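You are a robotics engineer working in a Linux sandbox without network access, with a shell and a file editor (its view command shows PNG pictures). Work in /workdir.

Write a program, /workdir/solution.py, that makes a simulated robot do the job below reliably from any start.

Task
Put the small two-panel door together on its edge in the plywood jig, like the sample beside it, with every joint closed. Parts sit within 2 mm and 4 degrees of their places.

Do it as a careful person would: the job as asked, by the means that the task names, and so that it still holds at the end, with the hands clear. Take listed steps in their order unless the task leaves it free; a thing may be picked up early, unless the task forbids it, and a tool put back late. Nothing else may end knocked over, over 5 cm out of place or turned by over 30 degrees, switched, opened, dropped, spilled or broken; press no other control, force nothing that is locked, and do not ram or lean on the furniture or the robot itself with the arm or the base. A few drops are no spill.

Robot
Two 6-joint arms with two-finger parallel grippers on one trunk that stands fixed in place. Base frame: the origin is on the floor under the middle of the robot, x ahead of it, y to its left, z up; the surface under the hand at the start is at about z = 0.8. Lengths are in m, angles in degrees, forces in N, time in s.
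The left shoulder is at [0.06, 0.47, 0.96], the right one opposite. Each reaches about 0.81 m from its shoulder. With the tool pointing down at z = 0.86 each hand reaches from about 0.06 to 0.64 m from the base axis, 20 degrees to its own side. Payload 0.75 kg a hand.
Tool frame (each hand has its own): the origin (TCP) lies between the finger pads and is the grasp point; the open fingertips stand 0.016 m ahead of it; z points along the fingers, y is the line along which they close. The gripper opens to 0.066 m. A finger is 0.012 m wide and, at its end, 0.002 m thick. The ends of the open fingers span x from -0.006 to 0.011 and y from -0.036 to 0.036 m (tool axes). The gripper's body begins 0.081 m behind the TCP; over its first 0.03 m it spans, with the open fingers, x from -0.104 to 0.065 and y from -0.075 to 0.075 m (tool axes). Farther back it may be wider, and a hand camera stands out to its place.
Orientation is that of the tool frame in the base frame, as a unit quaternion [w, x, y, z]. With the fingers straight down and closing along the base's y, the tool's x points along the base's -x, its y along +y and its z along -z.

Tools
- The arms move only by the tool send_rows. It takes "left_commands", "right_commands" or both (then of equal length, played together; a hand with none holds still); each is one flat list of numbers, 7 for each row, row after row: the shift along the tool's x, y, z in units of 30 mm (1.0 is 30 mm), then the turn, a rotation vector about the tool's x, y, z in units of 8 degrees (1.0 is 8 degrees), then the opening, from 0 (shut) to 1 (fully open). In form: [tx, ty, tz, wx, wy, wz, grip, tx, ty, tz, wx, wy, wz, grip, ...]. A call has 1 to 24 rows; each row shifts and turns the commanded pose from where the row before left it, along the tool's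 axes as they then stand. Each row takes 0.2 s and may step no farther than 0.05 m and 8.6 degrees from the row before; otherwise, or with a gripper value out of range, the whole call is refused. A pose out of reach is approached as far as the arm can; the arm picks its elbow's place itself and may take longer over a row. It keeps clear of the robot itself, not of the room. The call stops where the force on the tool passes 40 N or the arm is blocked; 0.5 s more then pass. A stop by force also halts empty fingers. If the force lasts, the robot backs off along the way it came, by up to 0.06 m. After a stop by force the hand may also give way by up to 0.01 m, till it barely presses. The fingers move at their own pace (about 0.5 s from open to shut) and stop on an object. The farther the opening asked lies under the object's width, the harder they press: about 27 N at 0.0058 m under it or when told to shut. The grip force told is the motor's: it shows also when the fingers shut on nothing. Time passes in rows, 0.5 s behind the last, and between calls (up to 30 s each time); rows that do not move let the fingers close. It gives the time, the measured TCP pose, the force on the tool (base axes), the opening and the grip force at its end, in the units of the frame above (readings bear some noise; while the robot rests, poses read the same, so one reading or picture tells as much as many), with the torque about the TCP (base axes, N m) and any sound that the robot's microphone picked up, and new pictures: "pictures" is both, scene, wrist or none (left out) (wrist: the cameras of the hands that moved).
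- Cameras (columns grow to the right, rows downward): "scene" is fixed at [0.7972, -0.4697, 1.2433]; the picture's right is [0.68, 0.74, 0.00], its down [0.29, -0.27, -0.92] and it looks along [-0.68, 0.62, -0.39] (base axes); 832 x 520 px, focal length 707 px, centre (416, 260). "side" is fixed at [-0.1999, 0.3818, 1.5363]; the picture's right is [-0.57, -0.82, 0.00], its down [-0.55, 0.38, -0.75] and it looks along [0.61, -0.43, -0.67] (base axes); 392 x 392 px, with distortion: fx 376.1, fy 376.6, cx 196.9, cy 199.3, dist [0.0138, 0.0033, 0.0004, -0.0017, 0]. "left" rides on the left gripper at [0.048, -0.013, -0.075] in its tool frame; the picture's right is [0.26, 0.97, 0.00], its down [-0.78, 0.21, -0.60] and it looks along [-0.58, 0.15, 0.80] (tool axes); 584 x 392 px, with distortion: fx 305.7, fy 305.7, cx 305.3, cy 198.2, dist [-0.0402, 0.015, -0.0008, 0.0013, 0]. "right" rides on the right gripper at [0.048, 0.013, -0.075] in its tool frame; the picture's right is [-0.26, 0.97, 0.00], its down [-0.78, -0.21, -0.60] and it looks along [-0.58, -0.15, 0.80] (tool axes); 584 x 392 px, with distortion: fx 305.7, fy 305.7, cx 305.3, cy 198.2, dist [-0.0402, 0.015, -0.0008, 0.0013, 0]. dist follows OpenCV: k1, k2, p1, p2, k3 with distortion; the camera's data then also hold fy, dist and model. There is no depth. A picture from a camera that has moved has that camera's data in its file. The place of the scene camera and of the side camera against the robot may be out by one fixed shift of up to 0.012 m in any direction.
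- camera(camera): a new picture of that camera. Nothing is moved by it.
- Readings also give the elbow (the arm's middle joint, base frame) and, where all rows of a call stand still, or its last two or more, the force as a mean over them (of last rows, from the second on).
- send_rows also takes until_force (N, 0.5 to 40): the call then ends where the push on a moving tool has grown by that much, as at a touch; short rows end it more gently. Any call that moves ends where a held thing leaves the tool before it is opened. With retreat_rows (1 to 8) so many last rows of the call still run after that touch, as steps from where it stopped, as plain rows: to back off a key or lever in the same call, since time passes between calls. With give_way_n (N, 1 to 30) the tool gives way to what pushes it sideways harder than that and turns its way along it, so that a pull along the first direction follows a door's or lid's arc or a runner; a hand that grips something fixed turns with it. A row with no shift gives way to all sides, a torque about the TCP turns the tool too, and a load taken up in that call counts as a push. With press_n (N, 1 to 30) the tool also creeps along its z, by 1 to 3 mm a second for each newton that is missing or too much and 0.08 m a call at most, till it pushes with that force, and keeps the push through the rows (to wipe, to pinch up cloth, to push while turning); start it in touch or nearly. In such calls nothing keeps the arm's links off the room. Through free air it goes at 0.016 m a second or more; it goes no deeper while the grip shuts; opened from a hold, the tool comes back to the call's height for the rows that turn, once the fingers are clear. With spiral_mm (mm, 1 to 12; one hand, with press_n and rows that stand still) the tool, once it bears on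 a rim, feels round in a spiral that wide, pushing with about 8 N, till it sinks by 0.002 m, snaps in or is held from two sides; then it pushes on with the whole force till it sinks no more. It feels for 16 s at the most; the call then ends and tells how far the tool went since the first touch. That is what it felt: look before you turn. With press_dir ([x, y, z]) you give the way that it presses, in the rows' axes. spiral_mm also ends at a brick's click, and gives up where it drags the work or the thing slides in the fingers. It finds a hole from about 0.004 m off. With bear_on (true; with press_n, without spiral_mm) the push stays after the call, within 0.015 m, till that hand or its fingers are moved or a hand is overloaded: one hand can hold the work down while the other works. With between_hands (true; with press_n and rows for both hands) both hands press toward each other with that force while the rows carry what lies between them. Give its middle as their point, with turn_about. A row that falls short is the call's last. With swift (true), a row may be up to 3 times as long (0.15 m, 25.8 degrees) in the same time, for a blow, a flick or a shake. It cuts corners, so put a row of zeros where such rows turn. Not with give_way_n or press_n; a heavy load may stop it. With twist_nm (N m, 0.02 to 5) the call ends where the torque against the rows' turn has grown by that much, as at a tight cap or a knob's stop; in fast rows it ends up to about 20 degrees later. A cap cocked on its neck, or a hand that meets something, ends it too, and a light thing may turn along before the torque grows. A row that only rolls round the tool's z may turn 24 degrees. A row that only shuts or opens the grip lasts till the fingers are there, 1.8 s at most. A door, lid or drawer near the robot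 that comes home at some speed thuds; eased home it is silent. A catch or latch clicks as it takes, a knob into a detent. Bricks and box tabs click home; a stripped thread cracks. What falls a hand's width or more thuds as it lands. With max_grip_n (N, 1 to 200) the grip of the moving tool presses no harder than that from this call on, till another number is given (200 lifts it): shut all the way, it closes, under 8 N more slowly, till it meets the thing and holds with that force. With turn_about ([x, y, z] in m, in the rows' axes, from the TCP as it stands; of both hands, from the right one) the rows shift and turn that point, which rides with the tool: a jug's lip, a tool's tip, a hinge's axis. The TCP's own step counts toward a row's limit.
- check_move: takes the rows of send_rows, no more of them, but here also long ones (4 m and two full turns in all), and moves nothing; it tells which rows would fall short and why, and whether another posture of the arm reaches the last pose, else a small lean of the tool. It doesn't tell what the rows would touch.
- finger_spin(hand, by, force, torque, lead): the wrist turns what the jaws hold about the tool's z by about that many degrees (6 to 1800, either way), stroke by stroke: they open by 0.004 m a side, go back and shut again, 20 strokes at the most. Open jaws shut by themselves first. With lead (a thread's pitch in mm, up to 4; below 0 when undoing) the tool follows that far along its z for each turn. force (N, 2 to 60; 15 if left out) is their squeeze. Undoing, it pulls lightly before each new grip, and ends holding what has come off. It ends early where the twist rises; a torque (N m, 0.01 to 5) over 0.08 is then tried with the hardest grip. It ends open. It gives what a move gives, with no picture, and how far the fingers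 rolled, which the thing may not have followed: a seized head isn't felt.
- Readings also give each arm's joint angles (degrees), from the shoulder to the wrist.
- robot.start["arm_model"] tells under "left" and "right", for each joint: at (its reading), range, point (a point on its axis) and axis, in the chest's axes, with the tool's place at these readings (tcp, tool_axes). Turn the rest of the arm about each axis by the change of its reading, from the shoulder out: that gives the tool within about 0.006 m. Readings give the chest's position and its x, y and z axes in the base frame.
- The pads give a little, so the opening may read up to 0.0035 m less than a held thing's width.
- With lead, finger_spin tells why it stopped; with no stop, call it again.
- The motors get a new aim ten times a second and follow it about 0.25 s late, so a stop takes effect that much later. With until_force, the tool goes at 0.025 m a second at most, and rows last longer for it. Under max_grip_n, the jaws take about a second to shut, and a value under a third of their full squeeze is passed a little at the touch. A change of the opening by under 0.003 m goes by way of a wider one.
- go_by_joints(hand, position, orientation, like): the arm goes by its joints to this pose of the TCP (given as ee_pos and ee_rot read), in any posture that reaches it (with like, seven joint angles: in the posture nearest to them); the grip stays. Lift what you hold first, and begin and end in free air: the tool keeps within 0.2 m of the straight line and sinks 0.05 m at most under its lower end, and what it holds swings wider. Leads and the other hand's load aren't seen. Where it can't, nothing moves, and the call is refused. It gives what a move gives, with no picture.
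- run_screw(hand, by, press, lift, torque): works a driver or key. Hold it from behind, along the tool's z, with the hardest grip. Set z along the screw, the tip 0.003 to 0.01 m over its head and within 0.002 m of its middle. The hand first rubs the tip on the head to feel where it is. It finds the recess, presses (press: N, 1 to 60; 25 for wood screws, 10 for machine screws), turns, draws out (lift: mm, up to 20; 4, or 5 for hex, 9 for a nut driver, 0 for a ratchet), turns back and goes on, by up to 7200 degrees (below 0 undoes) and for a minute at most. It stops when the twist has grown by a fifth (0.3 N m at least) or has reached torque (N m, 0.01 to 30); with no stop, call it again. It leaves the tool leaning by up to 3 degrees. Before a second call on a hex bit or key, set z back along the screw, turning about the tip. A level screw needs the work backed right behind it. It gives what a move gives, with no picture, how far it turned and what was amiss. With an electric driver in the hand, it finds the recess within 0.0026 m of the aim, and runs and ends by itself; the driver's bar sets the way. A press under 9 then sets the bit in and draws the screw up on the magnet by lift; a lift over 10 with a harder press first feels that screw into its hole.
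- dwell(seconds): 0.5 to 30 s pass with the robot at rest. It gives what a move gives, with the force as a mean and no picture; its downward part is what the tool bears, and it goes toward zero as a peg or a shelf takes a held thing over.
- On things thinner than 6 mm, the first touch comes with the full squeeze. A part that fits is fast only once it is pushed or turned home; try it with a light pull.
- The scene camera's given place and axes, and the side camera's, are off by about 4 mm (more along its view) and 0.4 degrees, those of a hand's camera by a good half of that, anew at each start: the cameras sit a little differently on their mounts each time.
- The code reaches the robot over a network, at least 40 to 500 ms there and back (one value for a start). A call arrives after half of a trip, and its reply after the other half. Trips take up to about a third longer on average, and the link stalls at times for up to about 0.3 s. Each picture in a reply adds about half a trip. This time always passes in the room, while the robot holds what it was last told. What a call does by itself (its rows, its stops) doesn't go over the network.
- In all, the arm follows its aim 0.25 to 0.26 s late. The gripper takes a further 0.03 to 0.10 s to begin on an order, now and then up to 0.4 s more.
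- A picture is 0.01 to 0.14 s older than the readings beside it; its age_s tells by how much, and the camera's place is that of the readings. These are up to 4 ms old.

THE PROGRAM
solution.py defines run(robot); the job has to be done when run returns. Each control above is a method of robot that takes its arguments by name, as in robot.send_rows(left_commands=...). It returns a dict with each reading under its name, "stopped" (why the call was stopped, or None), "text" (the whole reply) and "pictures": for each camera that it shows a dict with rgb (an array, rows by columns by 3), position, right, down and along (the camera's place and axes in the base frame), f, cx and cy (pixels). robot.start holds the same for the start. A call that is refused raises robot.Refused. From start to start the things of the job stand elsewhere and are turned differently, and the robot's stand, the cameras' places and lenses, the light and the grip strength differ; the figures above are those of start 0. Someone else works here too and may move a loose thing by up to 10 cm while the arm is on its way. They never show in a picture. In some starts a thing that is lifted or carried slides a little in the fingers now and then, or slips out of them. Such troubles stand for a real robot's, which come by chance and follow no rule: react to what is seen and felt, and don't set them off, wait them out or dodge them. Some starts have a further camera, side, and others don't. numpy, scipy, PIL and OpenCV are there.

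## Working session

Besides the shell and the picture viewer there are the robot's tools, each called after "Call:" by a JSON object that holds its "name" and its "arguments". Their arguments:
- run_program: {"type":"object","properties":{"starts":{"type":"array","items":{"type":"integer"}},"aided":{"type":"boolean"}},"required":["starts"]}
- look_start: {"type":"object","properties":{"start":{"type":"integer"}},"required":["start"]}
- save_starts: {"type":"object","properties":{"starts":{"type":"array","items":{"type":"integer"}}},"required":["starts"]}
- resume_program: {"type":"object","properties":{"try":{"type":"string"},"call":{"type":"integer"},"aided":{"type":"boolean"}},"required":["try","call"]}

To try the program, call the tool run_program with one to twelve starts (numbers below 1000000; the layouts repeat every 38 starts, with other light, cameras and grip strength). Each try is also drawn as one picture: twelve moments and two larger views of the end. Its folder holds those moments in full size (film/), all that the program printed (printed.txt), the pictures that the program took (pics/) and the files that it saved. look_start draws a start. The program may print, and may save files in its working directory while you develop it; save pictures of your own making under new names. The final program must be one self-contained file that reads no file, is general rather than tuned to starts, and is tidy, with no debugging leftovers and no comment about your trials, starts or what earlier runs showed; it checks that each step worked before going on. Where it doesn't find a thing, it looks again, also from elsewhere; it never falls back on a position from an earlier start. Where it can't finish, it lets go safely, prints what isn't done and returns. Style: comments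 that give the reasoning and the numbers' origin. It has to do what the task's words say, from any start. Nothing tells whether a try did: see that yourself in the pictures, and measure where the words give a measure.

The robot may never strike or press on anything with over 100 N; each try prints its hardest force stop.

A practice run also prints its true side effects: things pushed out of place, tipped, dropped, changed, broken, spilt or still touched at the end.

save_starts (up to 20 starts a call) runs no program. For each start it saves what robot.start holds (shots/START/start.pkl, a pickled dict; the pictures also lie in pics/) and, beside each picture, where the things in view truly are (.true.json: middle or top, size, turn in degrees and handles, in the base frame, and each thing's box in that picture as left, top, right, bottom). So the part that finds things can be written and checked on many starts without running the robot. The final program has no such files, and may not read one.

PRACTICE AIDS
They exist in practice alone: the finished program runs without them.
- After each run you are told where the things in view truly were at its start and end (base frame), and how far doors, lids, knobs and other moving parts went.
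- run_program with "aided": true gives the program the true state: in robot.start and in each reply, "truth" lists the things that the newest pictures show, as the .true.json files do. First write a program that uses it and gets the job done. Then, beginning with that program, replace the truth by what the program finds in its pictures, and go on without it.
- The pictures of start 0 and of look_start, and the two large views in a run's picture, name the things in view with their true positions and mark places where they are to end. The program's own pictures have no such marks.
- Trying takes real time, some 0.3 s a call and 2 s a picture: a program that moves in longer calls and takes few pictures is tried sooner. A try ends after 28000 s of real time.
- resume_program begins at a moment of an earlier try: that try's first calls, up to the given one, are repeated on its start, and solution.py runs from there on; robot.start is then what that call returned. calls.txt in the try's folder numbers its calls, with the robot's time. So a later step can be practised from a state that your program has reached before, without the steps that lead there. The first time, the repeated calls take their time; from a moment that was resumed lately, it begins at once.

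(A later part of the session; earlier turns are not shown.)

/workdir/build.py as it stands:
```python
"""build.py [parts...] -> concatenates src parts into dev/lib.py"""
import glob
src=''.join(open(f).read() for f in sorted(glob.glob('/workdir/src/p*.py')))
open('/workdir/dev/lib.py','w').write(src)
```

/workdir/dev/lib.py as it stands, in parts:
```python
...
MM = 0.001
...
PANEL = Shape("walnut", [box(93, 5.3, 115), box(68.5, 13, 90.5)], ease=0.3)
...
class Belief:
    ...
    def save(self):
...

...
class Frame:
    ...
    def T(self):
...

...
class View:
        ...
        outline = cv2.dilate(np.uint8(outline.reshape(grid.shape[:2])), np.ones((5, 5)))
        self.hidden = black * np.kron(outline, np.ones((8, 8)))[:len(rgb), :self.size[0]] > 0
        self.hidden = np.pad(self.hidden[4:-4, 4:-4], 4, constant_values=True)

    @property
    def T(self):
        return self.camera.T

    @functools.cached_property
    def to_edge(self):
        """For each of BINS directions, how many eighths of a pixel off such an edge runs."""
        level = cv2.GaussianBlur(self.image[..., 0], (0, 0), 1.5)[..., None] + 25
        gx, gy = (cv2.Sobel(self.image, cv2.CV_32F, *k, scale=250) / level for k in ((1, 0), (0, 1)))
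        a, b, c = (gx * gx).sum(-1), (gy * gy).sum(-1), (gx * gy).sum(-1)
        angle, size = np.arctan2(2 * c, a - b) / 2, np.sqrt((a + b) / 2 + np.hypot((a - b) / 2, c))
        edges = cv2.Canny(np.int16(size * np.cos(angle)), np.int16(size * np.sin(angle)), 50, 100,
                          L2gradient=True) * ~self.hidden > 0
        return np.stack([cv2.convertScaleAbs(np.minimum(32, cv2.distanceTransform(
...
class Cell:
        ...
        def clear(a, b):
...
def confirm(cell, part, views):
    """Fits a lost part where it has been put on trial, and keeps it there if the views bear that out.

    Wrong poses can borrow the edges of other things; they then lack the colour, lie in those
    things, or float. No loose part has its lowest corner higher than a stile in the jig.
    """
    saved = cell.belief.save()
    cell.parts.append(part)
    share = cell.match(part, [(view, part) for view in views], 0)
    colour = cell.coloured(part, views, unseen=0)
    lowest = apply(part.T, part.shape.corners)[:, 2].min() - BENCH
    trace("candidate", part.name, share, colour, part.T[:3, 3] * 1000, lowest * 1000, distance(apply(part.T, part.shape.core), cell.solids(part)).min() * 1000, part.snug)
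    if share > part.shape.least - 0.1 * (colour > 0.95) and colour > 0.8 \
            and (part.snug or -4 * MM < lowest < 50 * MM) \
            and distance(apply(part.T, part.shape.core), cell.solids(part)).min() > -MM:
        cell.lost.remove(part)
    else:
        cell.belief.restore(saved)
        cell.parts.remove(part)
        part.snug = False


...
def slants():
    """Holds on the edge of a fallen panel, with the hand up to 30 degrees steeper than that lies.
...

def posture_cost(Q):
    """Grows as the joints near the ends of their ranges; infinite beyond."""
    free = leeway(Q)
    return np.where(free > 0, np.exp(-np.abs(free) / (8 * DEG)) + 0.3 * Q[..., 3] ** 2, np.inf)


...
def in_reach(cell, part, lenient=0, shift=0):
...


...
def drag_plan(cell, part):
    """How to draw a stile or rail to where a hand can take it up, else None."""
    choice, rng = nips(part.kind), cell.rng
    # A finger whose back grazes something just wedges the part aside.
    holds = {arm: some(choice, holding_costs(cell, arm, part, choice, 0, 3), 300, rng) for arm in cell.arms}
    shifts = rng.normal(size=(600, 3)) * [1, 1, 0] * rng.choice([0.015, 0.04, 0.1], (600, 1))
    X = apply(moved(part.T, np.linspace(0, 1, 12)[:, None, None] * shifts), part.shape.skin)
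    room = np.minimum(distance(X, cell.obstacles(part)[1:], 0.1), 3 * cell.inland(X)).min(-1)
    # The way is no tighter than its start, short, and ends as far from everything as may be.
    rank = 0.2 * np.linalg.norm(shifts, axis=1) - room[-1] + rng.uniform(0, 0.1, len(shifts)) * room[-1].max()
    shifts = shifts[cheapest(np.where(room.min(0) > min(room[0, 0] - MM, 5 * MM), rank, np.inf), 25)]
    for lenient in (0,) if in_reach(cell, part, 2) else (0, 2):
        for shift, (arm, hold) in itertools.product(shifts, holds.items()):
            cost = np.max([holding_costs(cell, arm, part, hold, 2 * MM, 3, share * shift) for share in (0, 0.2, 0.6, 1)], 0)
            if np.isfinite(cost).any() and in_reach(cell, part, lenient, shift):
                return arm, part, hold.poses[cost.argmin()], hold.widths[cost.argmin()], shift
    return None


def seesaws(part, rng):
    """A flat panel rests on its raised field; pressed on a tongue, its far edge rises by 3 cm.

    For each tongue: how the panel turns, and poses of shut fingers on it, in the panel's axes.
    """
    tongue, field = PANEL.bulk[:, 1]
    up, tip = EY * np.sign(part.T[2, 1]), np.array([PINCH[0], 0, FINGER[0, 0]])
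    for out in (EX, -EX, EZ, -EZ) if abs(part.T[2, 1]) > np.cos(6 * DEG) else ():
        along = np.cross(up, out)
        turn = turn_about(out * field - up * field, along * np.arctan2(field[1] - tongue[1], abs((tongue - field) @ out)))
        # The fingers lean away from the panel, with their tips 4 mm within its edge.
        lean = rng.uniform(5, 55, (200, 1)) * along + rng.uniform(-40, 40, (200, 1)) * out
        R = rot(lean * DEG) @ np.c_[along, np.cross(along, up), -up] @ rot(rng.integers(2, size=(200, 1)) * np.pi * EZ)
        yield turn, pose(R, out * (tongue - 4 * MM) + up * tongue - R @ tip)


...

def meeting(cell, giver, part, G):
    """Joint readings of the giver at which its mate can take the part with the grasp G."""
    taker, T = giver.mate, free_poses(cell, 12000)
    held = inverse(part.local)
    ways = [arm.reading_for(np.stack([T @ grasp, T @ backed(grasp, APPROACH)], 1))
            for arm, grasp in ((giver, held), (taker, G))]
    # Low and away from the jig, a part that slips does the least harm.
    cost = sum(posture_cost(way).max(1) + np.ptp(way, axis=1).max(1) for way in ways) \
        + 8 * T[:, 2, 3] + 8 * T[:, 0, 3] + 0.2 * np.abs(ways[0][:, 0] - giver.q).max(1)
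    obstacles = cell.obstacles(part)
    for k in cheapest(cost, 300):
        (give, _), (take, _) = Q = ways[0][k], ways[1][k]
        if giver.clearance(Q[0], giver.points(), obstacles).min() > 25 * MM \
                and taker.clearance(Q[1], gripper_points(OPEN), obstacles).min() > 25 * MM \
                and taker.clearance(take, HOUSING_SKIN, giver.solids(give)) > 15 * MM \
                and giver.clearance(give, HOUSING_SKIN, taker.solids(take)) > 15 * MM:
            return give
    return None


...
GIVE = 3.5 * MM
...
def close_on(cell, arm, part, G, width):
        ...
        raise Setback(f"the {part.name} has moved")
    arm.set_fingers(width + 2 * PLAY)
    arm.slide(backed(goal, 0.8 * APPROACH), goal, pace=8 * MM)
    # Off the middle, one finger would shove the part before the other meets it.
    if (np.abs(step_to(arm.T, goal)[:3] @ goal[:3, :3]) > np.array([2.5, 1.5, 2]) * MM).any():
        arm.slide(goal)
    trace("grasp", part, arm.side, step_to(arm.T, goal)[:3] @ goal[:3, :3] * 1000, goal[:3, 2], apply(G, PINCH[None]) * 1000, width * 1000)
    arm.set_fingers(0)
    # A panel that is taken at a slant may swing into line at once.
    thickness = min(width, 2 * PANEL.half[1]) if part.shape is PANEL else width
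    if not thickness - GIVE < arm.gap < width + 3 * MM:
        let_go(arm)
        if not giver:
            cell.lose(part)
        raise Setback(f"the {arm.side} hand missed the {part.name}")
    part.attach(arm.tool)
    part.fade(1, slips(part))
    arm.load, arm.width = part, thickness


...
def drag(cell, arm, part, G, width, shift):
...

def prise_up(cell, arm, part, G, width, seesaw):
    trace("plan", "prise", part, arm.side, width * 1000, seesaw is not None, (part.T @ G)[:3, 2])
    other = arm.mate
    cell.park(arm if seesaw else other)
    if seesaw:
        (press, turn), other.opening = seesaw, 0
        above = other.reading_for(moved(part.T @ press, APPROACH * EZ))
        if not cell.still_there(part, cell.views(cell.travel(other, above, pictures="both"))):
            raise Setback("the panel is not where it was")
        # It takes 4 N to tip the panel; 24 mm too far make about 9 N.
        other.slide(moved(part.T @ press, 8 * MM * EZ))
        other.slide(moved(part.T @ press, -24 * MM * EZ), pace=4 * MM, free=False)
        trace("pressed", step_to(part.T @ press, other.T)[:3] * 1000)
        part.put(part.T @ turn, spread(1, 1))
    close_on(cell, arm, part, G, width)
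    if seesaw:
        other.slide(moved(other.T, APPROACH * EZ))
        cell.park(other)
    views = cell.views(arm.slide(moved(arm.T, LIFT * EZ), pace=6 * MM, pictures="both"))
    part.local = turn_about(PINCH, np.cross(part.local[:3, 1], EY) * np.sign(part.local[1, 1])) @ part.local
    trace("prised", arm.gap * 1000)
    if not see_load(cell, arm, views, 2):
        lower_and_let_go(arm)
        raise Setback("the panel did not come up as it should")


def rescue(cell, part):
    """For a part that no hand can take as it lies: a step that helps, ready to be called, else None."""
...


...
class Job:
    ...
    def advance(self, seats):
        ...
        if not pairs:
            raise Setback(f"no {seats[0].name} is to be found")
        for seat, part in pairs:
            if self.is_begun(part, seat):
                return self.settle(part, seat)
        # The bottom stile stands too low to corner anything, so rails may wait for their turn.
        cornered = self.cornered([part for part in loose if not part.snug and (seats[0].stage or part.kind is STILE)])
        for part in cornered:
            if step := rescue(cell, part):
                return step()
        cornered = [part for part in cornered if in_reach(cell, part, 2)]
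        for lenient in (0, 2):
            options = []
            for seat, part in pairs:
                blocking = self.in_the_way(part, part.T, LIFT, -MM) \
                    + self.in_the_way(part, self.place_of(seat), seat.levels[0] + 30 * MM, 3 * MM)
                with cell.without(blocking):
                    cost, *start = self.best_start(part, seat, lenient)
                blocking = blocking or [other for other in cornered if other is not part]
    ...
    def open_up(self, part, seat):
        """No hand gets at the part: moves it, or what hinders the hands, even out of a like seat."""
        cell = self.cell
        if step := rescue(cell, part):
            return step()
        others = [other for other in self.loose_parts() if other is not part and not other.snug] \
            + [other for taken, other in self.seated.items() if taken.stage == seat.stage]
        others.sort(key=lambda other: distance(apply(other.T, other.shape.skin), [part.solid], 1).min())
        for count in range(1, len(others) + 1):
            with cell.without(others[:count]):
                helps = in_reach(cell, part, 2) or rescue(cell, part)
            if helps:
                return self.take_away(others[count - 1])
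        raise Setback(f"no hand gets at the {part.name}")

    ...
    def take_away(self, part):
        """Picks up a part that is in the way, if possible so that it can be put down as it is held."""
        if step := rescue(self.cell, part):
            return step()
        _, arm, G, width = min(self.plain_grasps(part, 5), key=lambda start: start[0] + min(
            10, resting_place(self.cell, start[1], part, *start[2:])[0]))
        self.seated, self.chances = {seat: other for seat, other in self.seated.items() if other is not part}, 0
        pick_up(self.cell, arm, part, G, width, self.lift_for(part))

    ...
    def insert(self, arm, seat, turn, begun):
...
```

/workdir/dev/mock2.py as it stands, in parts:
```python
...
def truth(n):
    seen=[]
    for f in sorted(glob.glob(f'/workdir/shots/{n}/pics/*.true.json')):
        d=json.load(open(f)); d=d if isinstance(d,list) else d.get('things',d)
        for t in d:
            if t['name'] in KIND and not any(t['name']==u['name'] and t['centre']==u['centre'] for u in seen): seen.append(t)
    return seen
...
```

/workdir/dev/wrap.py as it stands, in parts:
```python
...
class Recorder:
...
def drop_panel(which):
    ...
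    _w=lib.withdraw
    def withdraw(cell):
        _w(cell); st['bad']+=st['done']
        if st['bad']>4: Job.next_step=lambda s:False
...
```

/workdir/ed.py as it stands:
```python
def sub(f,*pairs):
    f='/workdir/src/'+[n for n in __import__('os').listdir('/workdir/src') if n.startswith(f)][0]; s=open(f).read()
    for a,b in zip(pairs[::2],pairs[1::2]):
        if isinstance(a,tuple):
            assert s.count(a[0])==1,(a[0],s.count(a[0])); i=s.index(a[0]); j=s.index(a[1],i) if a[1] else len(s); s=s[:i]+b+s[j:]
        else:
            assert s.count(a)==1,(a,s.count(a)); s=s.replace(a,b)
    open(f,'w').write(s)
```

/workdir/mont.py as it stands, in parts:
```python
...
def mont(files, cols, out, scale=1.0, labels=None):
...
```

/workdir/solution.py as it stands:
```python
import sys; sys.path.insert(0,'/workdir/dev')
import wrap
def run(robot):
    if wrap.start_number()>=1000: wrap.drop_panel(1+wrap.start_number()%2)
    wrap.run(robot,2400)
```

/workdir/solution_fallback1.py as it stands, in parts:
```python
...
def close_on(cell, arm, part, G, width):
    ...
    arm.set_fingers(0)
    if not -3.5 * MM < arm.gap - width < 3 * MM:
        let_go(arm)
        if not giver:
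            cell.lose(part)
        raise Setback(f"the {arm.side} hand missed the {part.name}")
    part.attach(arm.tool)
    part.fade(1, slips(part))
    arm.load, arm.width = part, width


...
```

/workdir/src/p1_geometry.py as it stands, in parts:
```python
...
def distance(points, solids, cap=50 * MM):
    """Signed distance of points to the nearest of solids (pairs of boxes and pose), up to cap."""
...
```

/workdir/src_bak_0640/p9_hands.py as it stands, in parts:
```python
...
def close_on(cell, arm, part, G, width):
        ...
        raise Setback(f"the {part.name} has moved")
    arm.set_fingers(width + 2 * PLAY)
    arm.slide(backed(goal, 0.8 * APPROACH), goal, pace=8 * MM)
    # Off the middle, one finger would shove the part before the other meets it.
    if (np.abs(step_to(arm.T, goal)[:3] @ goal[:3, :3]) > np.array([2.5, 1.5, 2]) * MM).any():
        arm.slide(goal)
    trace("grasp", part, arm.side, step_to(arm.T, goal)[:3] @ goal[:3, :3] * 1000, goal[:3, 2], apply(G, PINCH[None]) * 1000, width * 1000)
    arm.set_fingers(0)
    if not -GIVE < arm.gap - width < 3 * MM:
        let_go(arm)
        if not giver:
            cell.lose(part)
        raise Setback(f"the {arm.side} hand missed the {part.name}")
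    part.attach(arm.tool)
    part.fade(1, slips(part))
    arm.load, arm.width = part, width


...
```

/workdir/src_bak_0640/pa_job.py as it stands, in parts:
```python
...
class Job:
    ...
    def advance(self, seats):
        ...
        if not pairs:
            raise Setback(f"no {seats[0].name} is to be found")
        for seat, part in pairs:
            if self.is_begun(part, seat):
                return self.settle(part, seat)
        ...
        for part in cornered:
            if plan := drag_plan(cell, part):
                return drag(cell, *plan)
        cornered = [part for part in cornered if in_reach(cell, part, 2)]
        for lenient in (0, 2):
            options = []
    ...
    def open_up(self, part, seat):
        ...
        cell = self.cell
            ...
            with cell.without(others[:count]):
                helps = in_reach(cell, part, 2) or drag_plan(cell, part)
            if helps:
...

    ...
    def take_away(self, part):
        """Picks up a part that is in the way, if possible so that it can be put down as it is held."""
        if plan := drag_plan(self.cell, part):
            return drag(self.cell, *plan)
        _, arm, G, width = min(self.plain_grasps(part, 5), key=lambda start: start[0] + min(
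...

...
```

```bash
cd /workdir; cat > /tmp/e.py <<'EOF'
import sys; sys.path.insert(0,'/workdir')
from ed import sub
sub('p8', ('@functools.cache\ndef slants():','def posture_cost'), '',
    ('def seesaws(part, rng):','def meeting('), '',
    '''    """How to draw a stile or rail to where a hand can take it up, else None."""
''','''    """For a stile or rail that no hand can take up as it lies: how to draw it clear. Else None."""
    if part.kind is PANEL or in_reach(cell, part):
        return None
''')
sub('p9', ('def prise_up(','def withdraw('), '',
'''    # A panel that is taken at a slant may swing into line at once.
    thickness = min(width, 2 * PANEL.half[1]) if part.shape is PANEL else width
    if not thickness - GIVE < arm.gap < width + 3 * MM:
''','''    if not -GIVE < arm.gap - width < 3 * MM:
''', 'arm.load, arm.width = part, thickness','arm.load, arm.width = part, width')
sub('pa','''            if step := rescue(cell, part):
                return step()
        cornered''','''            if plan := drag_plan(cell, part):
                return drag(cell, *plan)
        cornered''',
'''        if step := rescue(cell, part):
            return step()
        others''','''        if plan := drag_plan(cell, part):
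            return drag(cell, *plan)
        others''','or rescue(cell, part)','or drag_plan(cell, part)',
'''        if step := rescue(self.cell, part):
            return step()''','''        if plan := drag_plan(self.cell, part):
            return drag(self.cell, *plan)''')
sub('p7','''    Wrong poses can borrow the edges of other things; they then lack the colour, lie in those
    things, or float. No loose part has its lowest corner higher than a stile in the jig.
    """
    saved = cell.belief.save()
''','''    Wrong poses can borrow the edges of other things; they then lack the colour, lie in those
    things, or float. No loose part has its lowest corner higher than a stile in the jig, and
    dark wood that stands close by the sample is one of that door's own panels.
    """
    saved, sample = cell.belief.save(), cell.fixtures[-1]
''','''            and (part.snug or -4 * MM < lowest < 50 * MM) \\
''','''            and (part.snug or -4 * MM < lowest < 50 * MM) \\
            and (part.blank is not PANEL or distance(part.T[:3, 3], [sample.solid]) > 35 * MM) \\
''')
EOF
python /tmp/e.py; python build.py; grep -n "rescue\|prising\|slants" src/*.py; python finalize.py /tmp/final.py; cat dev/mock2.py | head -80
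```

```text
2322 lines, longest 127
"""Planning test from the true layouts, no vision: python mock2.py N... [-v] [-dP drop chance per carry] [-mP move chance] [-far]"""
import os,json,glob; os.environ['OPENBLAS_NUM_THREADS']='1'
from dev import *
from stub import Stub
watchdog(3000)
def opt(k): return float(([a[2:] for a in sys.argv if a.startswith('-'+k) and a[2:3].isdigit()]+[0])[0])
V_='-v' in sys.argv; PD,PM=opt('d'),opt('m')
def fmt(w):
    if isinstance(w,Thing): return w.name+'%d'%(w.span.start//6)
    if isinstance(w,list): return '['+' '.join(fmt(x) for x in w)+']'
    return '%.2f'%w if isinstance(w,float) else str(w)
LOG=[]
def tr(*a):
    if a[0] in('plan','deliver','SETBACK','DROP'): LOG.append('   '+' '.join(map(fmt,a)))
lib.trace=tr; lib.print=lambda *a:0
Cell.views=lambda s,r,least=0:[]; Cell.track=lambda *a,**k:True; Cell.still_there=lambda *a:True; Insertion.doubt=lambda s:0.0001
def read(s,reply,_r=Arm.read):
    _r(s,reply)
    if s.gap<1e-4: s.gap=getattr(s,'w',0)
Arm.read=read
_c=lib.close_on
def scatter(cell,part,at,sigma):
    for _ in range(3000):
        faces=CUBE[np.abs(CUBE[:,2,1])>.5] if RN.random()<.75 or part.shape is PANEL else CUBE[np.abs(CUBE[:,2,part.shape.half.argmax()])<.5]
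        d=part.T[:3,part.shape.half.argmax()] if part.shape is not PANEL else RN.normal(size=3); F=faces[RN.integers(len(faces))]; e=F[:,part.shape.half.argmax()]
        T=pose(rot((np.arctan2(d[1],d[0])-np.arctan2(e[1],e[0])+RN.normal(0,.4))*EZ)@F,at+RN.normal(0,sigma,3)); T[2,3]+=BENCH-apply(T,part.shape.corners)[:,2].min(); sigma*=1.003
        if distance(apply(T,part.shape.skin),cell.obstacles(part)[1:]).min()>MM and cell.inland(apply(T,part.shape.corners)).min()>0:
            part.put(T,spread(0,0)); part.snug=False; tr('DROP',part,((inverse(cell.fixtures[0].T)@T)[:3,3]*1000).round(),(inverse(cell.fixtures[0].T)@T)[:3,part.shape.half.argmax()].round(2)); return
def close_on(cell,arm,part,G,w):
    if not part.snug and part.parent is None and RN.random()<PM: scatter(cell,part,part.T[:3,3],.05); raise Setback('moved')
    arm.w=(.013 if part.shape is PANEL else w)-.0007; _c(cell,arm,part,G,w)
lib.close_on=close_on
_t=Cell.travel
def travel(s,arm,goal,*a,**k):
    p=arm.load; p0=p and p.T[:3,3]; o=_t(s,arm,goal,*a,**k)
    if p and (p.shape is PANEL and not any('DROP' in l for l in LOG) if '-P' in sys.argv else p.shape is not PANEL or '-p' in sys.argv) and RN.random()<PD:
        arm.load=None; at=p.T[:3,3]+(RN.random()*(p0-p.T[:3,3]) if p.shape is PANEL else 0); p.attach(None); scatter(s,p,at,.03); raise Setback('dropped')
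    return o
Cell.travel=travel
lib.SAG*=0; lib.FRICTION*=0
def survey(cell,plan):
    for a in cell.arms: cell.park(a)
    return []
lib.survey=survey
def truth(n):
    seen=[]
    for f in sorted(glob.glob(f'/workdir/shots/{n}/pics/*.true.json')):
        d=json.load(open(f)); d=d if isinstance(d,list) else d.get('things',d)
        for t in d:
            if t['name'] in KIND and not any(t['name']==u['name'] and t['centre']==u['centre'] for u in seen): seen.append(t)
    return seen
for n in [int(a) for a in sys.argv[1:] if a[0]!='-']:
    RN=np.random.default_rng(n); LOG.clear(); r=Stub(n%38); j=Job(r); c=j.cell; ts=truth(n%38)
    x,y,_=[t for t in ts if t['name']=='sample door'][0]['centre']; J=pose(rot(90*DEG*EZ),(x-.045,y-.3,.8))
    c.fixtures=[Thing(c.belief,nm,s,J@T,spread(0,0)) for nm,s,T in STATION]; c.around.append(OTHER_WORK)
    for a in c.arms: a.guess_aim(spread(0,0)); a.doubt*=0
    for t in ts:
        if t['name']=='sample door': continue
        nm=t['name'].split()[-1]; p=Thing(c.belief,nm,{'stile':STILE_BLANK,'rail':RAIL_BLANK,'panel':PANEL}[nm],tpose(t),spread(0,0)); c.parts.append(p)
        p.snug=nm=='panel'; p.grooves=np.array([9.,9. if t['name']=='cross rail' else -9.])
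    if len(c.parts)<7: print(n,'incomplete truth'); continue
    sort_parts(c); t0=time.process_time(); j.work(); j.finish()
    print('start',n,'OK' if len(j.seated)==7 else 'FAILED','calls',r.n,'t %.0f cpu %.0f'%(r.t,time.process_time()-t0),'picks',sum('plan' in l for l in LOG),'drags',sum('drag' in l for l in LOG),'drops',sum('DROP' in l for l in LOG),'setbacks',sum('SETBACK' in l for l in LOG),flush=True)
    if '-P' in sys.argv: k=[i for i,l in enumerate(LOG) if 'DROP' in l]; print('\n'.join([l for l in LOG[(k+[999])[0]:] if 'deliver' not in l and 'dropped' not in l][:7]))
    elif V_ or len(j.seated)<7: print('\n'.join([l for l in LOG if V_ or 'deliver' not in l][-60:]))
```

```bash
cd /workdir/dev; export OPENBLAS_NUM_THREADS=1; (timeout 400 python mock2.py 3 28 -d0.15 > /tmp/m1.txt 2>&1 &); timeout 400 python mock2.py 7 33 -m0.15 2>&1 | tail -20; sleep 20; cat /tmp/m1.txt | tail; cd ..; python finalize.py; python -c "
import solution, numpy as np
print(solution.distance(np.array([0.,0.05,0.1]), [(solution.SAMPLE.boxes, np.eye(4))]))"
```

```text
start 7 OK calls 144 t 404 cpu 18 picks 8 drags 0 drops 1 setbacks 1
start 33 OK calls 154 t 427 cpu 16 picks 8 drags 1 drops 0 setbacks 0
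start 3 OK calls 154 t 422 cpu 19 picks 9 drags 1 drops 1 setbacks 1
start 28 OK calls 161 t 446 cpu 21 picks 9 drags 1 drops 1 setbacks 1
2322 lines, longest 127
0.041
```

Call:
{"name": "run_program", "arguments": {"starts": [200,201,202,203,204,205,206,207,208,209,210,211], "aided": false}}

```text
start 200: the program ran to its end; ended at 556 s after 183 calls; force stops 0; side effects: none; picture: runs/025_start200/film.png
truly, at the start (base frame, m): door stile middle [0.325, -0.046, 0.817], turned -86.0 degrees; end rail middle [0.427, -0.168, 0.821], turned 90.0 degrees; end rail middle [0.469, -0.158, 0.809], turned 1.0 degrees; cross rail middle [0.312, -0.336, 0.809], turned 0.0 degrees; raised panel middle [0.282, 0.27, 0.861], turned -90.0 degrees; raised panel middle [0.338, 0.27, 0.861], turned -90.0 degrees; door stile middle [0.242, -0.069, 0.817], turned -89.0 degrees; sample door middle [0.445, 0.32, 0.897], turned -90.0 degrees; dyed maple slat middle [0.559, -0.495, 0.828], turned -90.0 degrees; small pigeonhole drawer middle [0.74, -0.102, 0.857], turned -1.0 degrees
truly, at the end (base frame, m): door stile middle [0.4, 0.019, 0.829], turned -90.0 degrees; end rail middle [0.401, -0.093, 0.897], turned 90.0 degrees; end rail middle [0.401, 0.132, 0.897], turned -90.0 degrees; cross rail middle [0.401, 0.019, 0.897], turned -90.0 degrees; raised panel middle [0.401, 0.075, 0.896], turned -90.0 degrees; raised panel middle [0.401, -0.037, 0.896], turned 90.0 degrees; door stile middle [0.401, 0.019, 0.964], turned -90.0 degrees; sample door middle [0.445, 0.32, 0.897], turned -90.0 degrees; dyed maple slat middle [0.559, -0.495, 0.828], turned -90.0 degrees; new maple spindle middle [0.37, -0.805, 0.851], turned -90.0 degrees
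The door is together.

start 201: the program ran to its end; ended at 746 s after 230 calls; force stops 0; side effects: none; picture: runs/025_start201/film.png
truly, at the start (base frame, m): door stile middle [0.432, 0.056, 0.817], turned 86.0 degrees; end rail middle [0.563, 0.051, 0.809], turned -4.0 degrees; end rail middle [0.396, -0.285, 0.809], turned -60.0 degrees; cross rail middle [0.327, -0.114, 0.817], turned 37.0 degrees; raised panel middle [0.382, 0.32, 0.861], turned -90.0 degrees; raised panel middle [0.438, 0.32, 0.861], turned -90.0 degrees; door stile middle [0.347, 0.11, 0.817], turned -98.0 degrees; sample door middle [0.545, 0.37, 0.897], turned -90.0 degrees
truly, at the end (base frame, m): door stile middle [0.5, 0.069, 0.829], turned 90.0 degrees; end rail middle [0.501, 0.182, 0.897], turned -90.0 degrees; end rail middle [0.5, -0.043, 0.897], turned 90.0 degrees; cross rail middle [0.5, 0.069, 0.897], turned 90.0 degrees; raised panel middle [0.5, 0.126, 0.896], turned 90.0 degrees; raised panel middle [0.5, 0.014, 0.896], turned 90.0 degrees; door stile middle [0.5, 0.069, 0.964], turned 90.0 degrees; sample door middle [0.545, 0.37, 0.897], turned -90.0 degrees; new maple spindle middle [0.47, -0.755, 0.851], turned -90.0 degrees
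The door is together.

start 202: the program ran to its end; ended at 553 s after 194 calls; force stops 0; side effects: none; picture: runs/025_start202/film.png
truly, at the start (base frame, m): door stile middle [0.342, 0.007, 0.817], turned -97.0 degrees; end rail middle [0.42, -0.397, 0.809], turned -14.0 degrees; end rail middle [0.376, -0.382, 0.809], turned 156.0 degrees; cross rail middle [0.297, -0.375, 0.809], turned -180.0 degrees; raised panel middle [0.282, 0.22, 0.861], turned -90.0 degrees; raised panel middle [0.338, 0.22, 0.861], turned -90.0 degrees; door stile middle [0.279, 0.008, 0.817], turned -94.0 degrees; sample door middle [0.445, 0.27, 0.897], turned -90.0 degrees; dyed maple slat middle [0.559, -0.545, 0.828], turned -90.0 degrees; small pigeonhole drawer middle [0.74, -0.152, 0.857], turned -1.0 degrees; paper-wrapped board middle [0.702, 0.062, 0.815], turned -90.0 degrees; small pigeonhole drawer middle [0.75, 0.09, 0.857], turned -178.0 degrees
truly, at the end (base frame, m): door stile middle [0.4, -0.03, 0.829], turned -90.0 degrees; end rail middle [0.4, -0.142, 0.897], turned 90.0 degrees; end rail middle [0.4, 0.083, 0.897], turned -90.0 degrees; cross rail middle [0.4, -0.03, 0.897], turned 90.0 degrees; raised panel middle [0.4, 0.026, 0.896], turned -90.0 degrees; raised panel middle [0.4, -0.086, 0.896], turned -90.0 degrees; door stile middle [0.4, -0.03, 0.964], turned -90.0 degrees; sample door middle [0.445, 0.27, 0.897], turned -90.0 degrees; dyed maple slat middle [0.559, -0.545, 0.828], turned -90.0 degrees
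The door is together.

start 203: the program ran to its end; ended at 517 s after 178 calls; force stops 0; side effects: none; picture: runs/025_start203/film.png
truly, at the start (base frame, m): door stile middle [0.345, -0.025, 0.817], turned -88.0 degrees; end rail middle [0.268, -0.216, 0.82], turned -77.0 degrees; end rail middle [0.235, -0.162, 0.809], turned 162.0 degrees; cross rail middle [0.406, -0.329, 0.809], turned -75.0 degrees; raised panel middle [0.282, 0.22, 0.861], turned -90.0 degrees; raised panel middle [0.338, 0.22, 0.861], turned -90.0 degrees; door stile middle [0.293, -0.051, 0.817], turned -89.0 degrees; sample door middle [0.445, 0.27, 0.897], turned -90.0 degrees; paper-wrapped board middle [0.702, 0.062, 0.815], turned -90.0 degrees; small pigeonhole drawer middle [0.75, 0.09, 0.857], turned -178.0 degrees
truly, at the end (base frame, m): door stile middle [0.4, -0.03, 0.829], turned -90.0 degrees; end rail middle [0.4, -0.143, 0.897], turned 90.0 degrees; end rail middle [0.4, 0.083, 0.897], turned -90.0 degrees; cross rail middle [0.4, -0.03, 0.897], turned 90.0 degrees; raised panel middle [0.4, 0.026, 0.896], turned -90.0 degrees; raised panel middle [0.4, -0.086, 0.896], turned -90.0 degrees; door stile middle [0.4, -0.03, 0.964], turned -90.0 degrees; sample door middle [0.445, 0.27, 0.897], turned -90.0 degrees; dyed maple slat middle [0.559, -0.545, 0.828], turned -90.0 degrees
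The door is together.

start 204: the program ran to its end; ended at 531 s after 180 calls; force stops 0; side effects: none; picture: runs/025_start204/film.png
truly, at the start (base frame, m): door stile middle [0.373, -0.085, 0.817], turned -95.0 degrees; end rail middle [0.34, -0.189, 0.817], turned 173.0 degrees; end rail middle [0.456, -0.402, 0.809], turned -64.0 degrees; cross rail middle [0.401, -0.257, 0.809], turned 100.0 degrees; raised panel middle [0.332, 0.17, 0.861], turned -90.0 degrees; raised panel middle [0.388, 0.17, 0.861], turned -90.0 degrees; door stile middle [0.304, -0.098, 0.817], turned -90.0 degrees; sample door middle [0.495, 0.22, 0.897], turned -90.0 degrees
truly, at the end (base frame, m): door stile middle [0.45, -0.081, 0.829], turned 90.0 degrees; end rail middle [0.451, 0.032, 0.897], turned -90.0 degrees; end rail middle [0.45, -0.193, 0.897], turned 90.0 degrees; cross rail middle [0.451, -0.081, 0.897], turned -90.0 degrees; raised panel middle [0.45, -0.137, 0.896], turned -90.0 degrees; raised panel middle [0.451, -0.025, 0.896], turned -90.0 degrees; door stile middle [0.451, -0.081, 0.964], turned 90.0 degrees; sample door middle [0.495, 0.22, 0.897], turned -90.0 degrees
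The door is together.

start 205: the program ran to its end; ended at 1067 s after 282 calls; force stops 0; side effects: none; picture: runs/025_start205/film.png
truly, at the start (base frame, m): door stile middle [0.343, 0.059, 0.817], turned -84.0 degrees; end rail middle [0.292, -0.294, 0.809], turned 105.0 degrees; end rail middle [0.472, 0.133, 0.815], turned -10.0 degrees; cross rail middle [0.461, 0.023, 0.809], turned -12.0 degrees; raised panel middle [0.282, 0.32, 0.861], turned -90.0 degrees; raised panel middle [0.338, 0.32, 0.861], turned -90.0 degrees; door stile middle [0.263, 0.114, 0.817], turned -78.0 degrees; sample door middle [0.445, 0.37, 0.897], turned -90.0 degrees
truly, at the end (base frame, m): door stile middle [0.4, 0.07, 0.829], turned 90.0 degrees; end rail middle [0.4, -0.042, 0.897], turned 90.0 degrees; end rail middle [0.4, 0.182, 0.897], turned -90.0 degrees; cross rail middle [0.493, 0.036, 0.817], turned 0.0 degrees; raised panel middle [0.282, 0.32, 0.861], turned -90.0 degrees; raised panel middle [0.338, 0.32, 0.861], turned -90.0 degrees; door stile middle [0.263, 0.114, 0.817], turned -78.0 degrees; sample door middle [0.445, 0.37, 0.897], turned -90.0 degrees; new maple spindle middle [0.37, -0.755, 0.851], turned -90.0 degrees; brass finial middle [0.4, -0.862, 0.927], turned -90.0 degrees; dyed maple slat middle [0.56, -0.445, 0.828], turned -89.0 degrees
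Setback: the left arm was stopped (stopped in row 10 (left hand): the held thing left the tool; the commanded pose is now the measured one).
Setback: the left hand missed the rail.
Setback: no hand gets at the rail.
Setback: no hand gets at the rail.
Setback: no hand gets at the rail.
Setback: no hand gets at the rail.
Setback: no hand gets at the rail.
Setback: no hand gets at the rail.
Setback: no hand gets at the rail.
Setback: no hand gets at the rail.
Setback: no hand gets at the rail.
Setback: no hand gets at the rail.
Setback: no hand gets at the rail.
Not done; not in place: cross rail, left panel, right panel, top stile.

start 206: the program ran to its end; ended at 549 s after 197 calls; force stops 0; side effects: none; picture: runs/025_start206/film.png
truly, at the start (base frame, m): door stile middle [0.366, -0.061, 0.817], turned -95.0 degrees; end rail middle [0.416, -0.25, 0.809], turned 79.0 degrees; end rail middle [0.511, -0.138, 0.809], turned -178.0 degrees; cross rail middle [0.518, -0.277, 0.809], turned 2.0 degrees; raised panel middle [0.332, 0.17, 0.861], turned -90.0 degrees; raised panel middle [0.388, 0.17, 0.861], turned -90.0 degrees; door stile middle [0.31, -0.153, 0.817], turned -86.0 degrees; sample door middle [0.495, 0.22, 0.897], turned -90.0 degrees
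truly, at the end (base frame, m): door stile middle [0.45, -0.08, 0.829], turned -90.0 degrees; end rail middle [0.451, -0.193, 0.897], turned 89.0 degrees; end rail middle [0.45, 0.032, 0.897], turned -90.0 degrees; cross rail middle [0.45, -0.08, 0.897], turned -90.0 degrees; raised panel middle [0.451, -0.137, 0.896], turned -90.0 degrees; raised panel middle [0.451, -0.025, 0.896], turned -90.0 degrees; door stile middle [0.451, -0.08, 0.964], turned 90.0 degrees; sample door middle [0.495, 0.22, 0.897], turned -90.0 degrees
Setback: the stile has moved.
The door is together.

start 207: the program ran to its end; ended at 646 s after 217 calls; force stops 0; side effects: none; picture: runs/025_start207/film.png
truly, at the start (base frame, m): door stile middle [0.361, 0.027, 0.817], turned -88.0 degrees; end rail middle [0.376, -0.348, 0.809], turned -106.0 degrees; end rail middle [0.39, -0.153, 0.809], turned 81.0 degrees; cross rail middle [0.506, 0.001, 0.817], turned -167.0 degrees; raised panel middle [0.332, 0.27, 0.861], turned -90.0 degrees; raised panel middle [0.388, 0.27, 0.861], turned -90.0 degrees; door stile middle [0.298, 0.055, 0.817], turned -99.0 degrees; sample door middle [0.495, 0.32, 0.897], turned -90.0 degrees
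truly, at the end (base frame, m): door stile middle [0.45, 0.02, 0.829], turned -90.0 degrees; end rail middle [0.45, -0.093, 0.897], turned 90.0 degrees; end rail middle [0.451, 0.132, 0.897], turned -90.0 degrees; cross rail middle [0.451, 0.02, 0.897], turned -90.0 degrees; raised panel middle [0.451, 0.076, 0.896], turned 90.0 degrees; raised panel middle [0.45, -0.036, 0.896], turned 90.0 degrees; door stile middle [0.45, 0.019, 0.964], turned -90.0 degrees; sample door middle [0.495, 0.32, 0.897], turned -90.0 degrees; new maple spindle middle [0.42, -0.805, 0.851], turned -90.0 degrees
Setback: the left arm was stopped (stopped in row 9 (left hand): the held thing left the tool; the commanded pose is now the measured one).
The door is together.

start 208: the program ran to its end; ended at 530 s after 188 calls; force stops 0; side effects: none; picture: runs/025_start208/film.png
truly, at the start (base frame, m): door stile middle [0.305, -0.056, 0.817], turned -92.0 degrees; end rail middle [0.499, -0.271, 0.838], turned 82.0 degrees; end rail middle [0.407, -0.329, 0.809], turned 80.0 degrees; cross rail middle [0.257, -0.415, 0.809], turned -169.0 degrees; raised panel middle [0.282, 0.22, 0.861], turned -90.0 degrees; raised panel middle [0.338, 0.22, 0.861], turned -90.0 degrees; door stile middle [0.23, -0.029, 0.817], turned -92.0 degrees; sample door middle [0.445, 0.27, 0.897], turned -90.0 degrees; paper-wrapped board middle [0.702, 0.062, 0.815], turned -90.0 degrees
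truly, at the end (base frame, m): door stile middle [0.4, -0.03, 0.829], turned 90.0 degrees; end rail middle [0.401, -0.142, 0.897], turned 90.0 degrees; end rail middle [0.401, 0.083, 0.897], turned -90.0 degrees; cross rail middle [0.401, -0.03, 0.897], turned -90.0 degrees; raised panel middle [0.401, 0.027, 0.896], turned -90.0 degrees; raised panel middle [0.401, -0.085, 0.896], turned 90.0 degrees; door stile middle [0.401, -0.029, 0.964], turned -90.0 degrees; sample door middle [0.445, 0.27, 0.897], turned -90.0 degrees; dyed maple slat middle [0.559, -0.545, 0.828], turned -90.0 degrees
The door is together.

start 209: the program ran to its end; ended at 489 s after 171 calls; force stops 0; side effects: none; picture: runs/025_start209/film.png
truly, at the start (base frame, m): door stile middle [0.33, 0.06, 0.817], turned -81.0 degrees; end rail middle [0.297, -0.16, 0.822], turned 95.0 degrees; end rail middle [0.311, -0.279, 0.809], turned 69.0 degrees; cross rail middle [0.272, -0.329, 0.809], turned 55.0 degrees; raised panel middle [0.282, 0.27, 0.861], turned -90.0 degrees; raised panel middle [0.338, 0.27, 0.861], turned -90.0 degrees; door stile middle [0.247, -0.064, 0.817], turned -100.0 degrees; sample door middle [0.445, 0.32, 0.897], turned -90.0 degrees; dyed maple slat middle [0.559, -0.495, 0.828], turned -90.0 degrees; small pigeonhole drawer middle [0.74, -0.102, 0.857], turned -1.0 degrees
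truly, at the end (base frame, m): door stile middle [0.4, 0.019, 0.829], turned -90.0 degrees; end rail middle [0.401, 0.132, 0.897], turned -90.0 degrees; end rail middle [0.4, -0.093, 0.897], turned 90.0 degrees; cross rail middle [0.401, 0.02, 0.897], turned 90.0 degrees; raised panel middle [0.401, 0.075, 0.896], turned -90.0 degrees; raised panel middle [0.401, -0.037, 0.896], turned 90.0 degrees; door stile middle [0.401, 0.02, 0.964], turned -90.0 degrees; sample door middle [0.445, 0.32, 0.897], turned -90.0 degrees; dyed maple slat middle [0.559, -0.495, 0.828], turned -90.0 degrees; new maple spindle middle [0.37, -0.805, 0.851], turned -90.0 degrees
The door is together.

start 210: the program ran to its end; ended at 611 s after 215 calls; force stops 0; side effects: none; picture: runs/025_start210/film.png
truly, at the start (base frame, m): door stile middle [0.324, -0.069, 0.817], turned -94.0 degrees; end rail middle [0.383, -0.38, 0.809], turned 70.0 degrees; end rail middle [0.323, -0.269, 0.826], turned 123.0 degrees; cross rail middle [0.244, -0.25, 0.809], turned -113.0 degrees; raised panel middle [0.282, 0.17, 0.861], turned -90.0 degrees; raised panel middle [0.338, 0.17, 0.861], turned -90.0 degrees; door stile middle [0.248, -0.047, 0.817], turned -100.0 degrees; sample door middle [0.445, 0.22, 0.897], turned -90.0 degrees; dyed maple slat middle [0.56, -0.595, 0.828], turned -89.0 degrees; paper-wrapped board middle [0.702, 0.012, 0.815], turned -90.0 degrees; small pigeonhole drawer middle [0.75, 0.04, 0.857], turned -178.0 degrees
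truly, at the end (base frame, m): door stile middle [0.4, -0.08, 0.829], turned -90.0 degrees; end rail middle [0.4, -0.192, 0.897], turned 90.0 degrees; end rail middle [0.4, 0.033, 0.897], turned -90.0 degrees; cross rail middle [0.4, -0.079, 0.897], turned -89.0 degrees; raised panel middle [0.4, -0.023, 0.896], turned -90.0 degrees; raised panel middle [0.4, -0.135, 0.896], turned -90.0 degrees; door stile middle [0.4, -0.079, 0.964], turned 90.0 degrees; sample door middle [0.445, 0.22, 0.897], turned -90.0 degrees; dyed maple slat middle [0.56, -0.595, 0.828], turned -89.0 degrees
Setback: the stile is not where it was.
The door is together.

start 211: the program ran to its end; ended at 542 s after 198 calls; force stops 0; side effects: none; picture: runs/025_start211/film.png
truly, at the start (base frame, m): door stile middle [0.373, 0.103, 0.817], turned -99.0 degrees; end rail middle [0.509, -0.021, 0.809], turned 1.0 degrees; end rail middle [0.372, -0.265, 0.809], turned -124.0 degrees; cross rail middle [0.429, -0.067, 0.837], turned -126.0 degrees; raised panel middle [0.332, 0.32, 0.861], turned -90.0 degrees; raised panel middle [0.388, 0.32, 0.861], turned -90.0 degrees; door stile middle [0.3, 0.067, 0.817], turned -97.0 degrees; sample door middle [0.495, 0.37, 0.897], turned -90.0 degrees
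truly, at the end (base frame, m): door stile middle [0.45, 0.07, 0.829], turned 90.0 degrees; end rail middle [0.451, 0.182, 0.897], turned -90.0 degrees; end rail middle [0.451, -0.043, 0.897], turned 90.0 degrees; cross rail middle [0.451, 0.07, 0.897], turned -90.0 degrees; raised panel middle [0.451, 0.126, 0.896], turned -90.0 degrees; raised panel middle [0.451, 0.013, 0.896], turned -90.0 degrees; door stile middle [0.451, 0.07, 0.964], turned 90.0 degrees; sample door middle [0.495, 0.37, 0.897], turned -90.0 degrees; new maple spindle middle [0.42, -0.755, 0.851], turned -90.0 degrees
The door is together.
```

View /workdir/runs/025_start205/film.png

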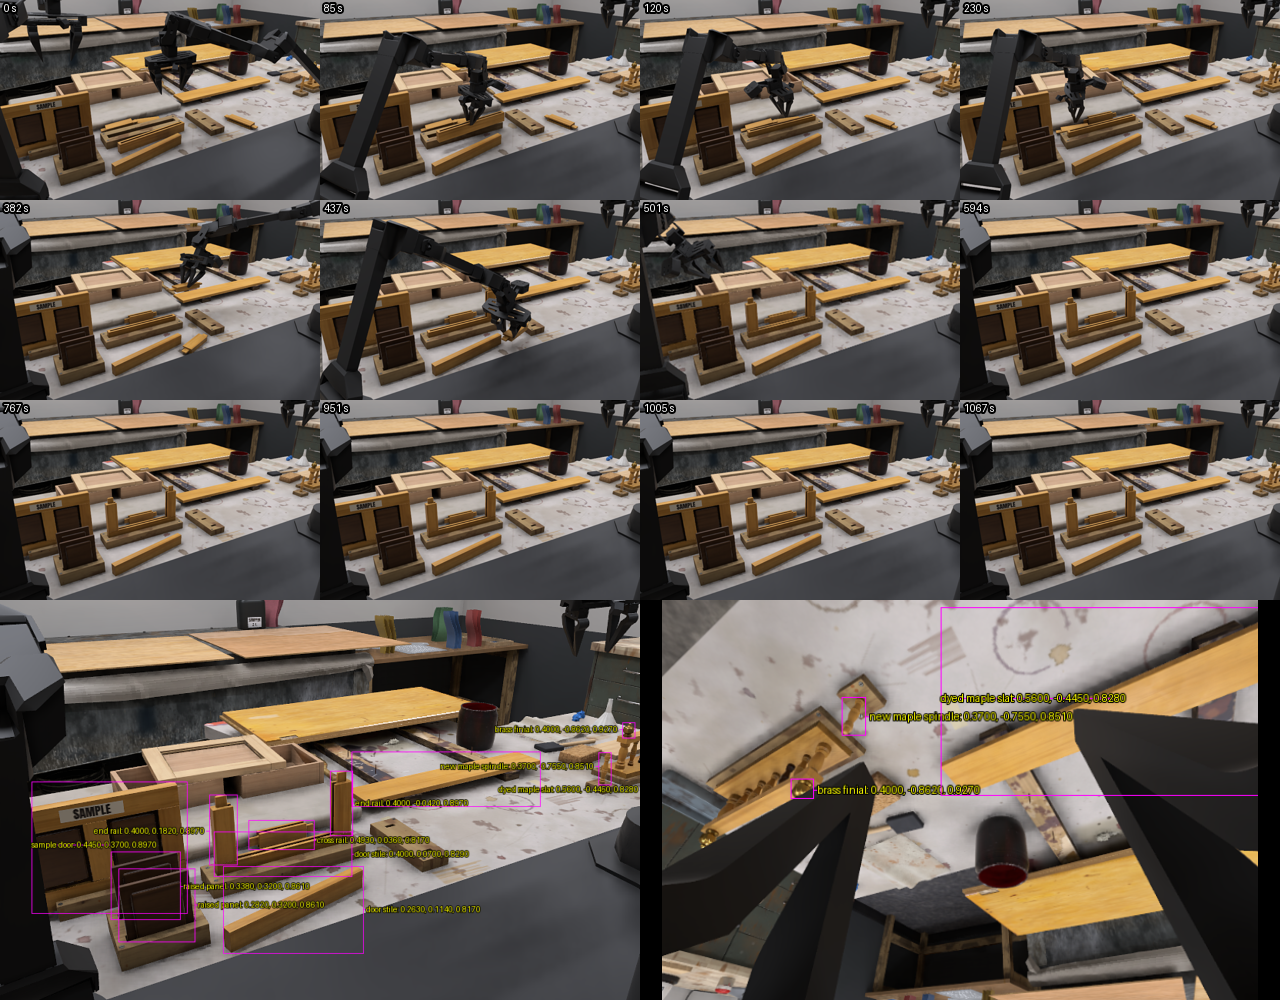

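```bash
cd /workdir; cp solution.py solution_fallback2.py; ls runs/025_start205 runs/025_start205/pics | head -150 | tr '\n' ' '; grep -n -i "left the tool\|thud" runs/025_start205/calls.txt | cut -c1-250; sed -n 1,5p runs/025_start205/calls.txt | cut -c1-250
```

```text
runs/025_start205: calls.txt film film.png pics printed.txt solution.py  runs/025_start205/pics: 000_left.json 000_left.png 000_right.json 000_right.png 000_scene.json 000_scene.png 000_side.json 000_side.png 005_left.json 005_left.png 007_left.json 007_left.png 008_left.json 008_left.png 010_left.json 010_left.png 013_right.json 013_right.png 015_right.json 015_right.png 016_right.json 016_right.png 018_right.json 018_right.png 019_right.json 019_right.png 022_scene.json 022_scene.png 025_left.json 025_left.png 025_scene.json 025_scene.png 031_left.json 031_left.png 031_scene.json 031_scene.png 035_left.json 035_left.png 035_scene.json 035_scene.png 044_left.json 044_left.png 044_scene.json 044_scene.png 050_left.json 050_left.png 050_scene.json 050_scene.png 053_left.json 053_left.png 053_scene.json 053_scene.png 056_left.json 056_left.png 056_scene.json 056_scene.png 060_left.json 060_left.png 060_scene.json 060_scene.png 065_left.json 065_left.png 066_left.json 066_left.png 067_left.json 067_left.png 069_left.json 069_left.png 072_right.json 072_right.png 073_right.json 073_right.png 074_right.json 074_right.png 076_right.json 076_right.png 077_right.json 077_right.png 080_scene.json 080_scene.png 082_left.json 082_left.png 082_scene.json 082_scene.png 091_left.json 091_left.png 091_scene.json 091_scene.png 093_left.json 093_left.png 093_scene.json 093_scene.png 103_left.json 103_left.png 104_left.json 104_left.png 105_left.json 105_left.png 107_left.json 107_left.png 109_right.json 109_right.png 111_right.json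 111_right.png 112_right.json 112_right.png 113_right.json 113_right.png 114_right.json 114_right.png 118_scene.json 118_scene.png 120_left.json 120_left.png 120_scene.json 120_scene.png 124_left.json 124_left.png 124_scene.json 124_scene.png 130_left.json 130_left.png 130_scene.json 130_scene.png 133_right.json 133_right.png 133_scene.json 133_scene.png 137_right.json 137_right.png 137_scene.json 137_scene.png 138_right.json 138_right.png 138_scene.json 138_scene.png 139_right.json 139_right.png 139_scene.json 139_scene.png 141_right.json 1 3.8 s send_rows
2 7.3 s send_rows
3 10.6 s send_rows
4 15.6 s send_rows
5 19.5 s send_rows
```

```bash
cd /workdir; python - <<'EOF'
from mont import mont
d='runs/025_start205/pics/'
fs=['053_left','056_left','060_left','065_left','082_left','091_left','093_left','103_left','104_left','109_right','120_left','124_left']
mont([d+f+'.png' for f in fs],3,'v/a.png',1.0,fs)
EOF
sed -n 52,104p runs/025_start205/calls.txt | tr '\n' ';'
```

```text
52 168.2 s send_rows;53 172.4 s send_rows;54 178.1 s send_rows;55 184.0 s send_rows;56 187.4 s send_rows;57 190.9 s send_rows;58 194.0 s send_rows;59 197.7 s send_rows;60 202.0 s send_rows;61 202.2 s camera;62 212.5 s send_rows;63 215.8 s send_rows;64 217.6 s send_rows;65 220.3 s send_rows;66 221.8 s send_rows;67 223.1 s send_rows;68 224.8 s send_rows;69 226.1 s send_rows;70 228.8 s send_rows;71 229.7 s send_rows;72 235.7 s send_rows;73 240.0 s send_rows;74 241.7 s send_rows;75 244.6 s send_rows;76 246.2 s send_rows;77 247.6 s send_rows;78 248.8 s send_rows;79 251.6 s send_rows;80 255.1 s send_rows;81 258.8 s send_rows;82 263.7 s send_rows;83 267.9 s send_rows;84 271.0 s send_rows;85 274.9 s send_rows;86 280.8 s send_rows;87 285.9 s send_rows;88 289.2 s send_rows;89 293.3 s send_rows;90 296.4 s send_rows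;91 301.1 s send_rows;92 305.2 s send_rows;93 308.9 s send_rows;94 309.1 s camera;95 322.8 s send_rows;96 326.5 s send_rows;97 328.2 s send_rows;98 330.9 s send_rows;99 332.2 s send_rows;100 334.7 s send_rows;101 339.2 s send_rows;102 342.9 s send_rows;103 345.4 s send_rows;104 346.7 s send_rows;
```

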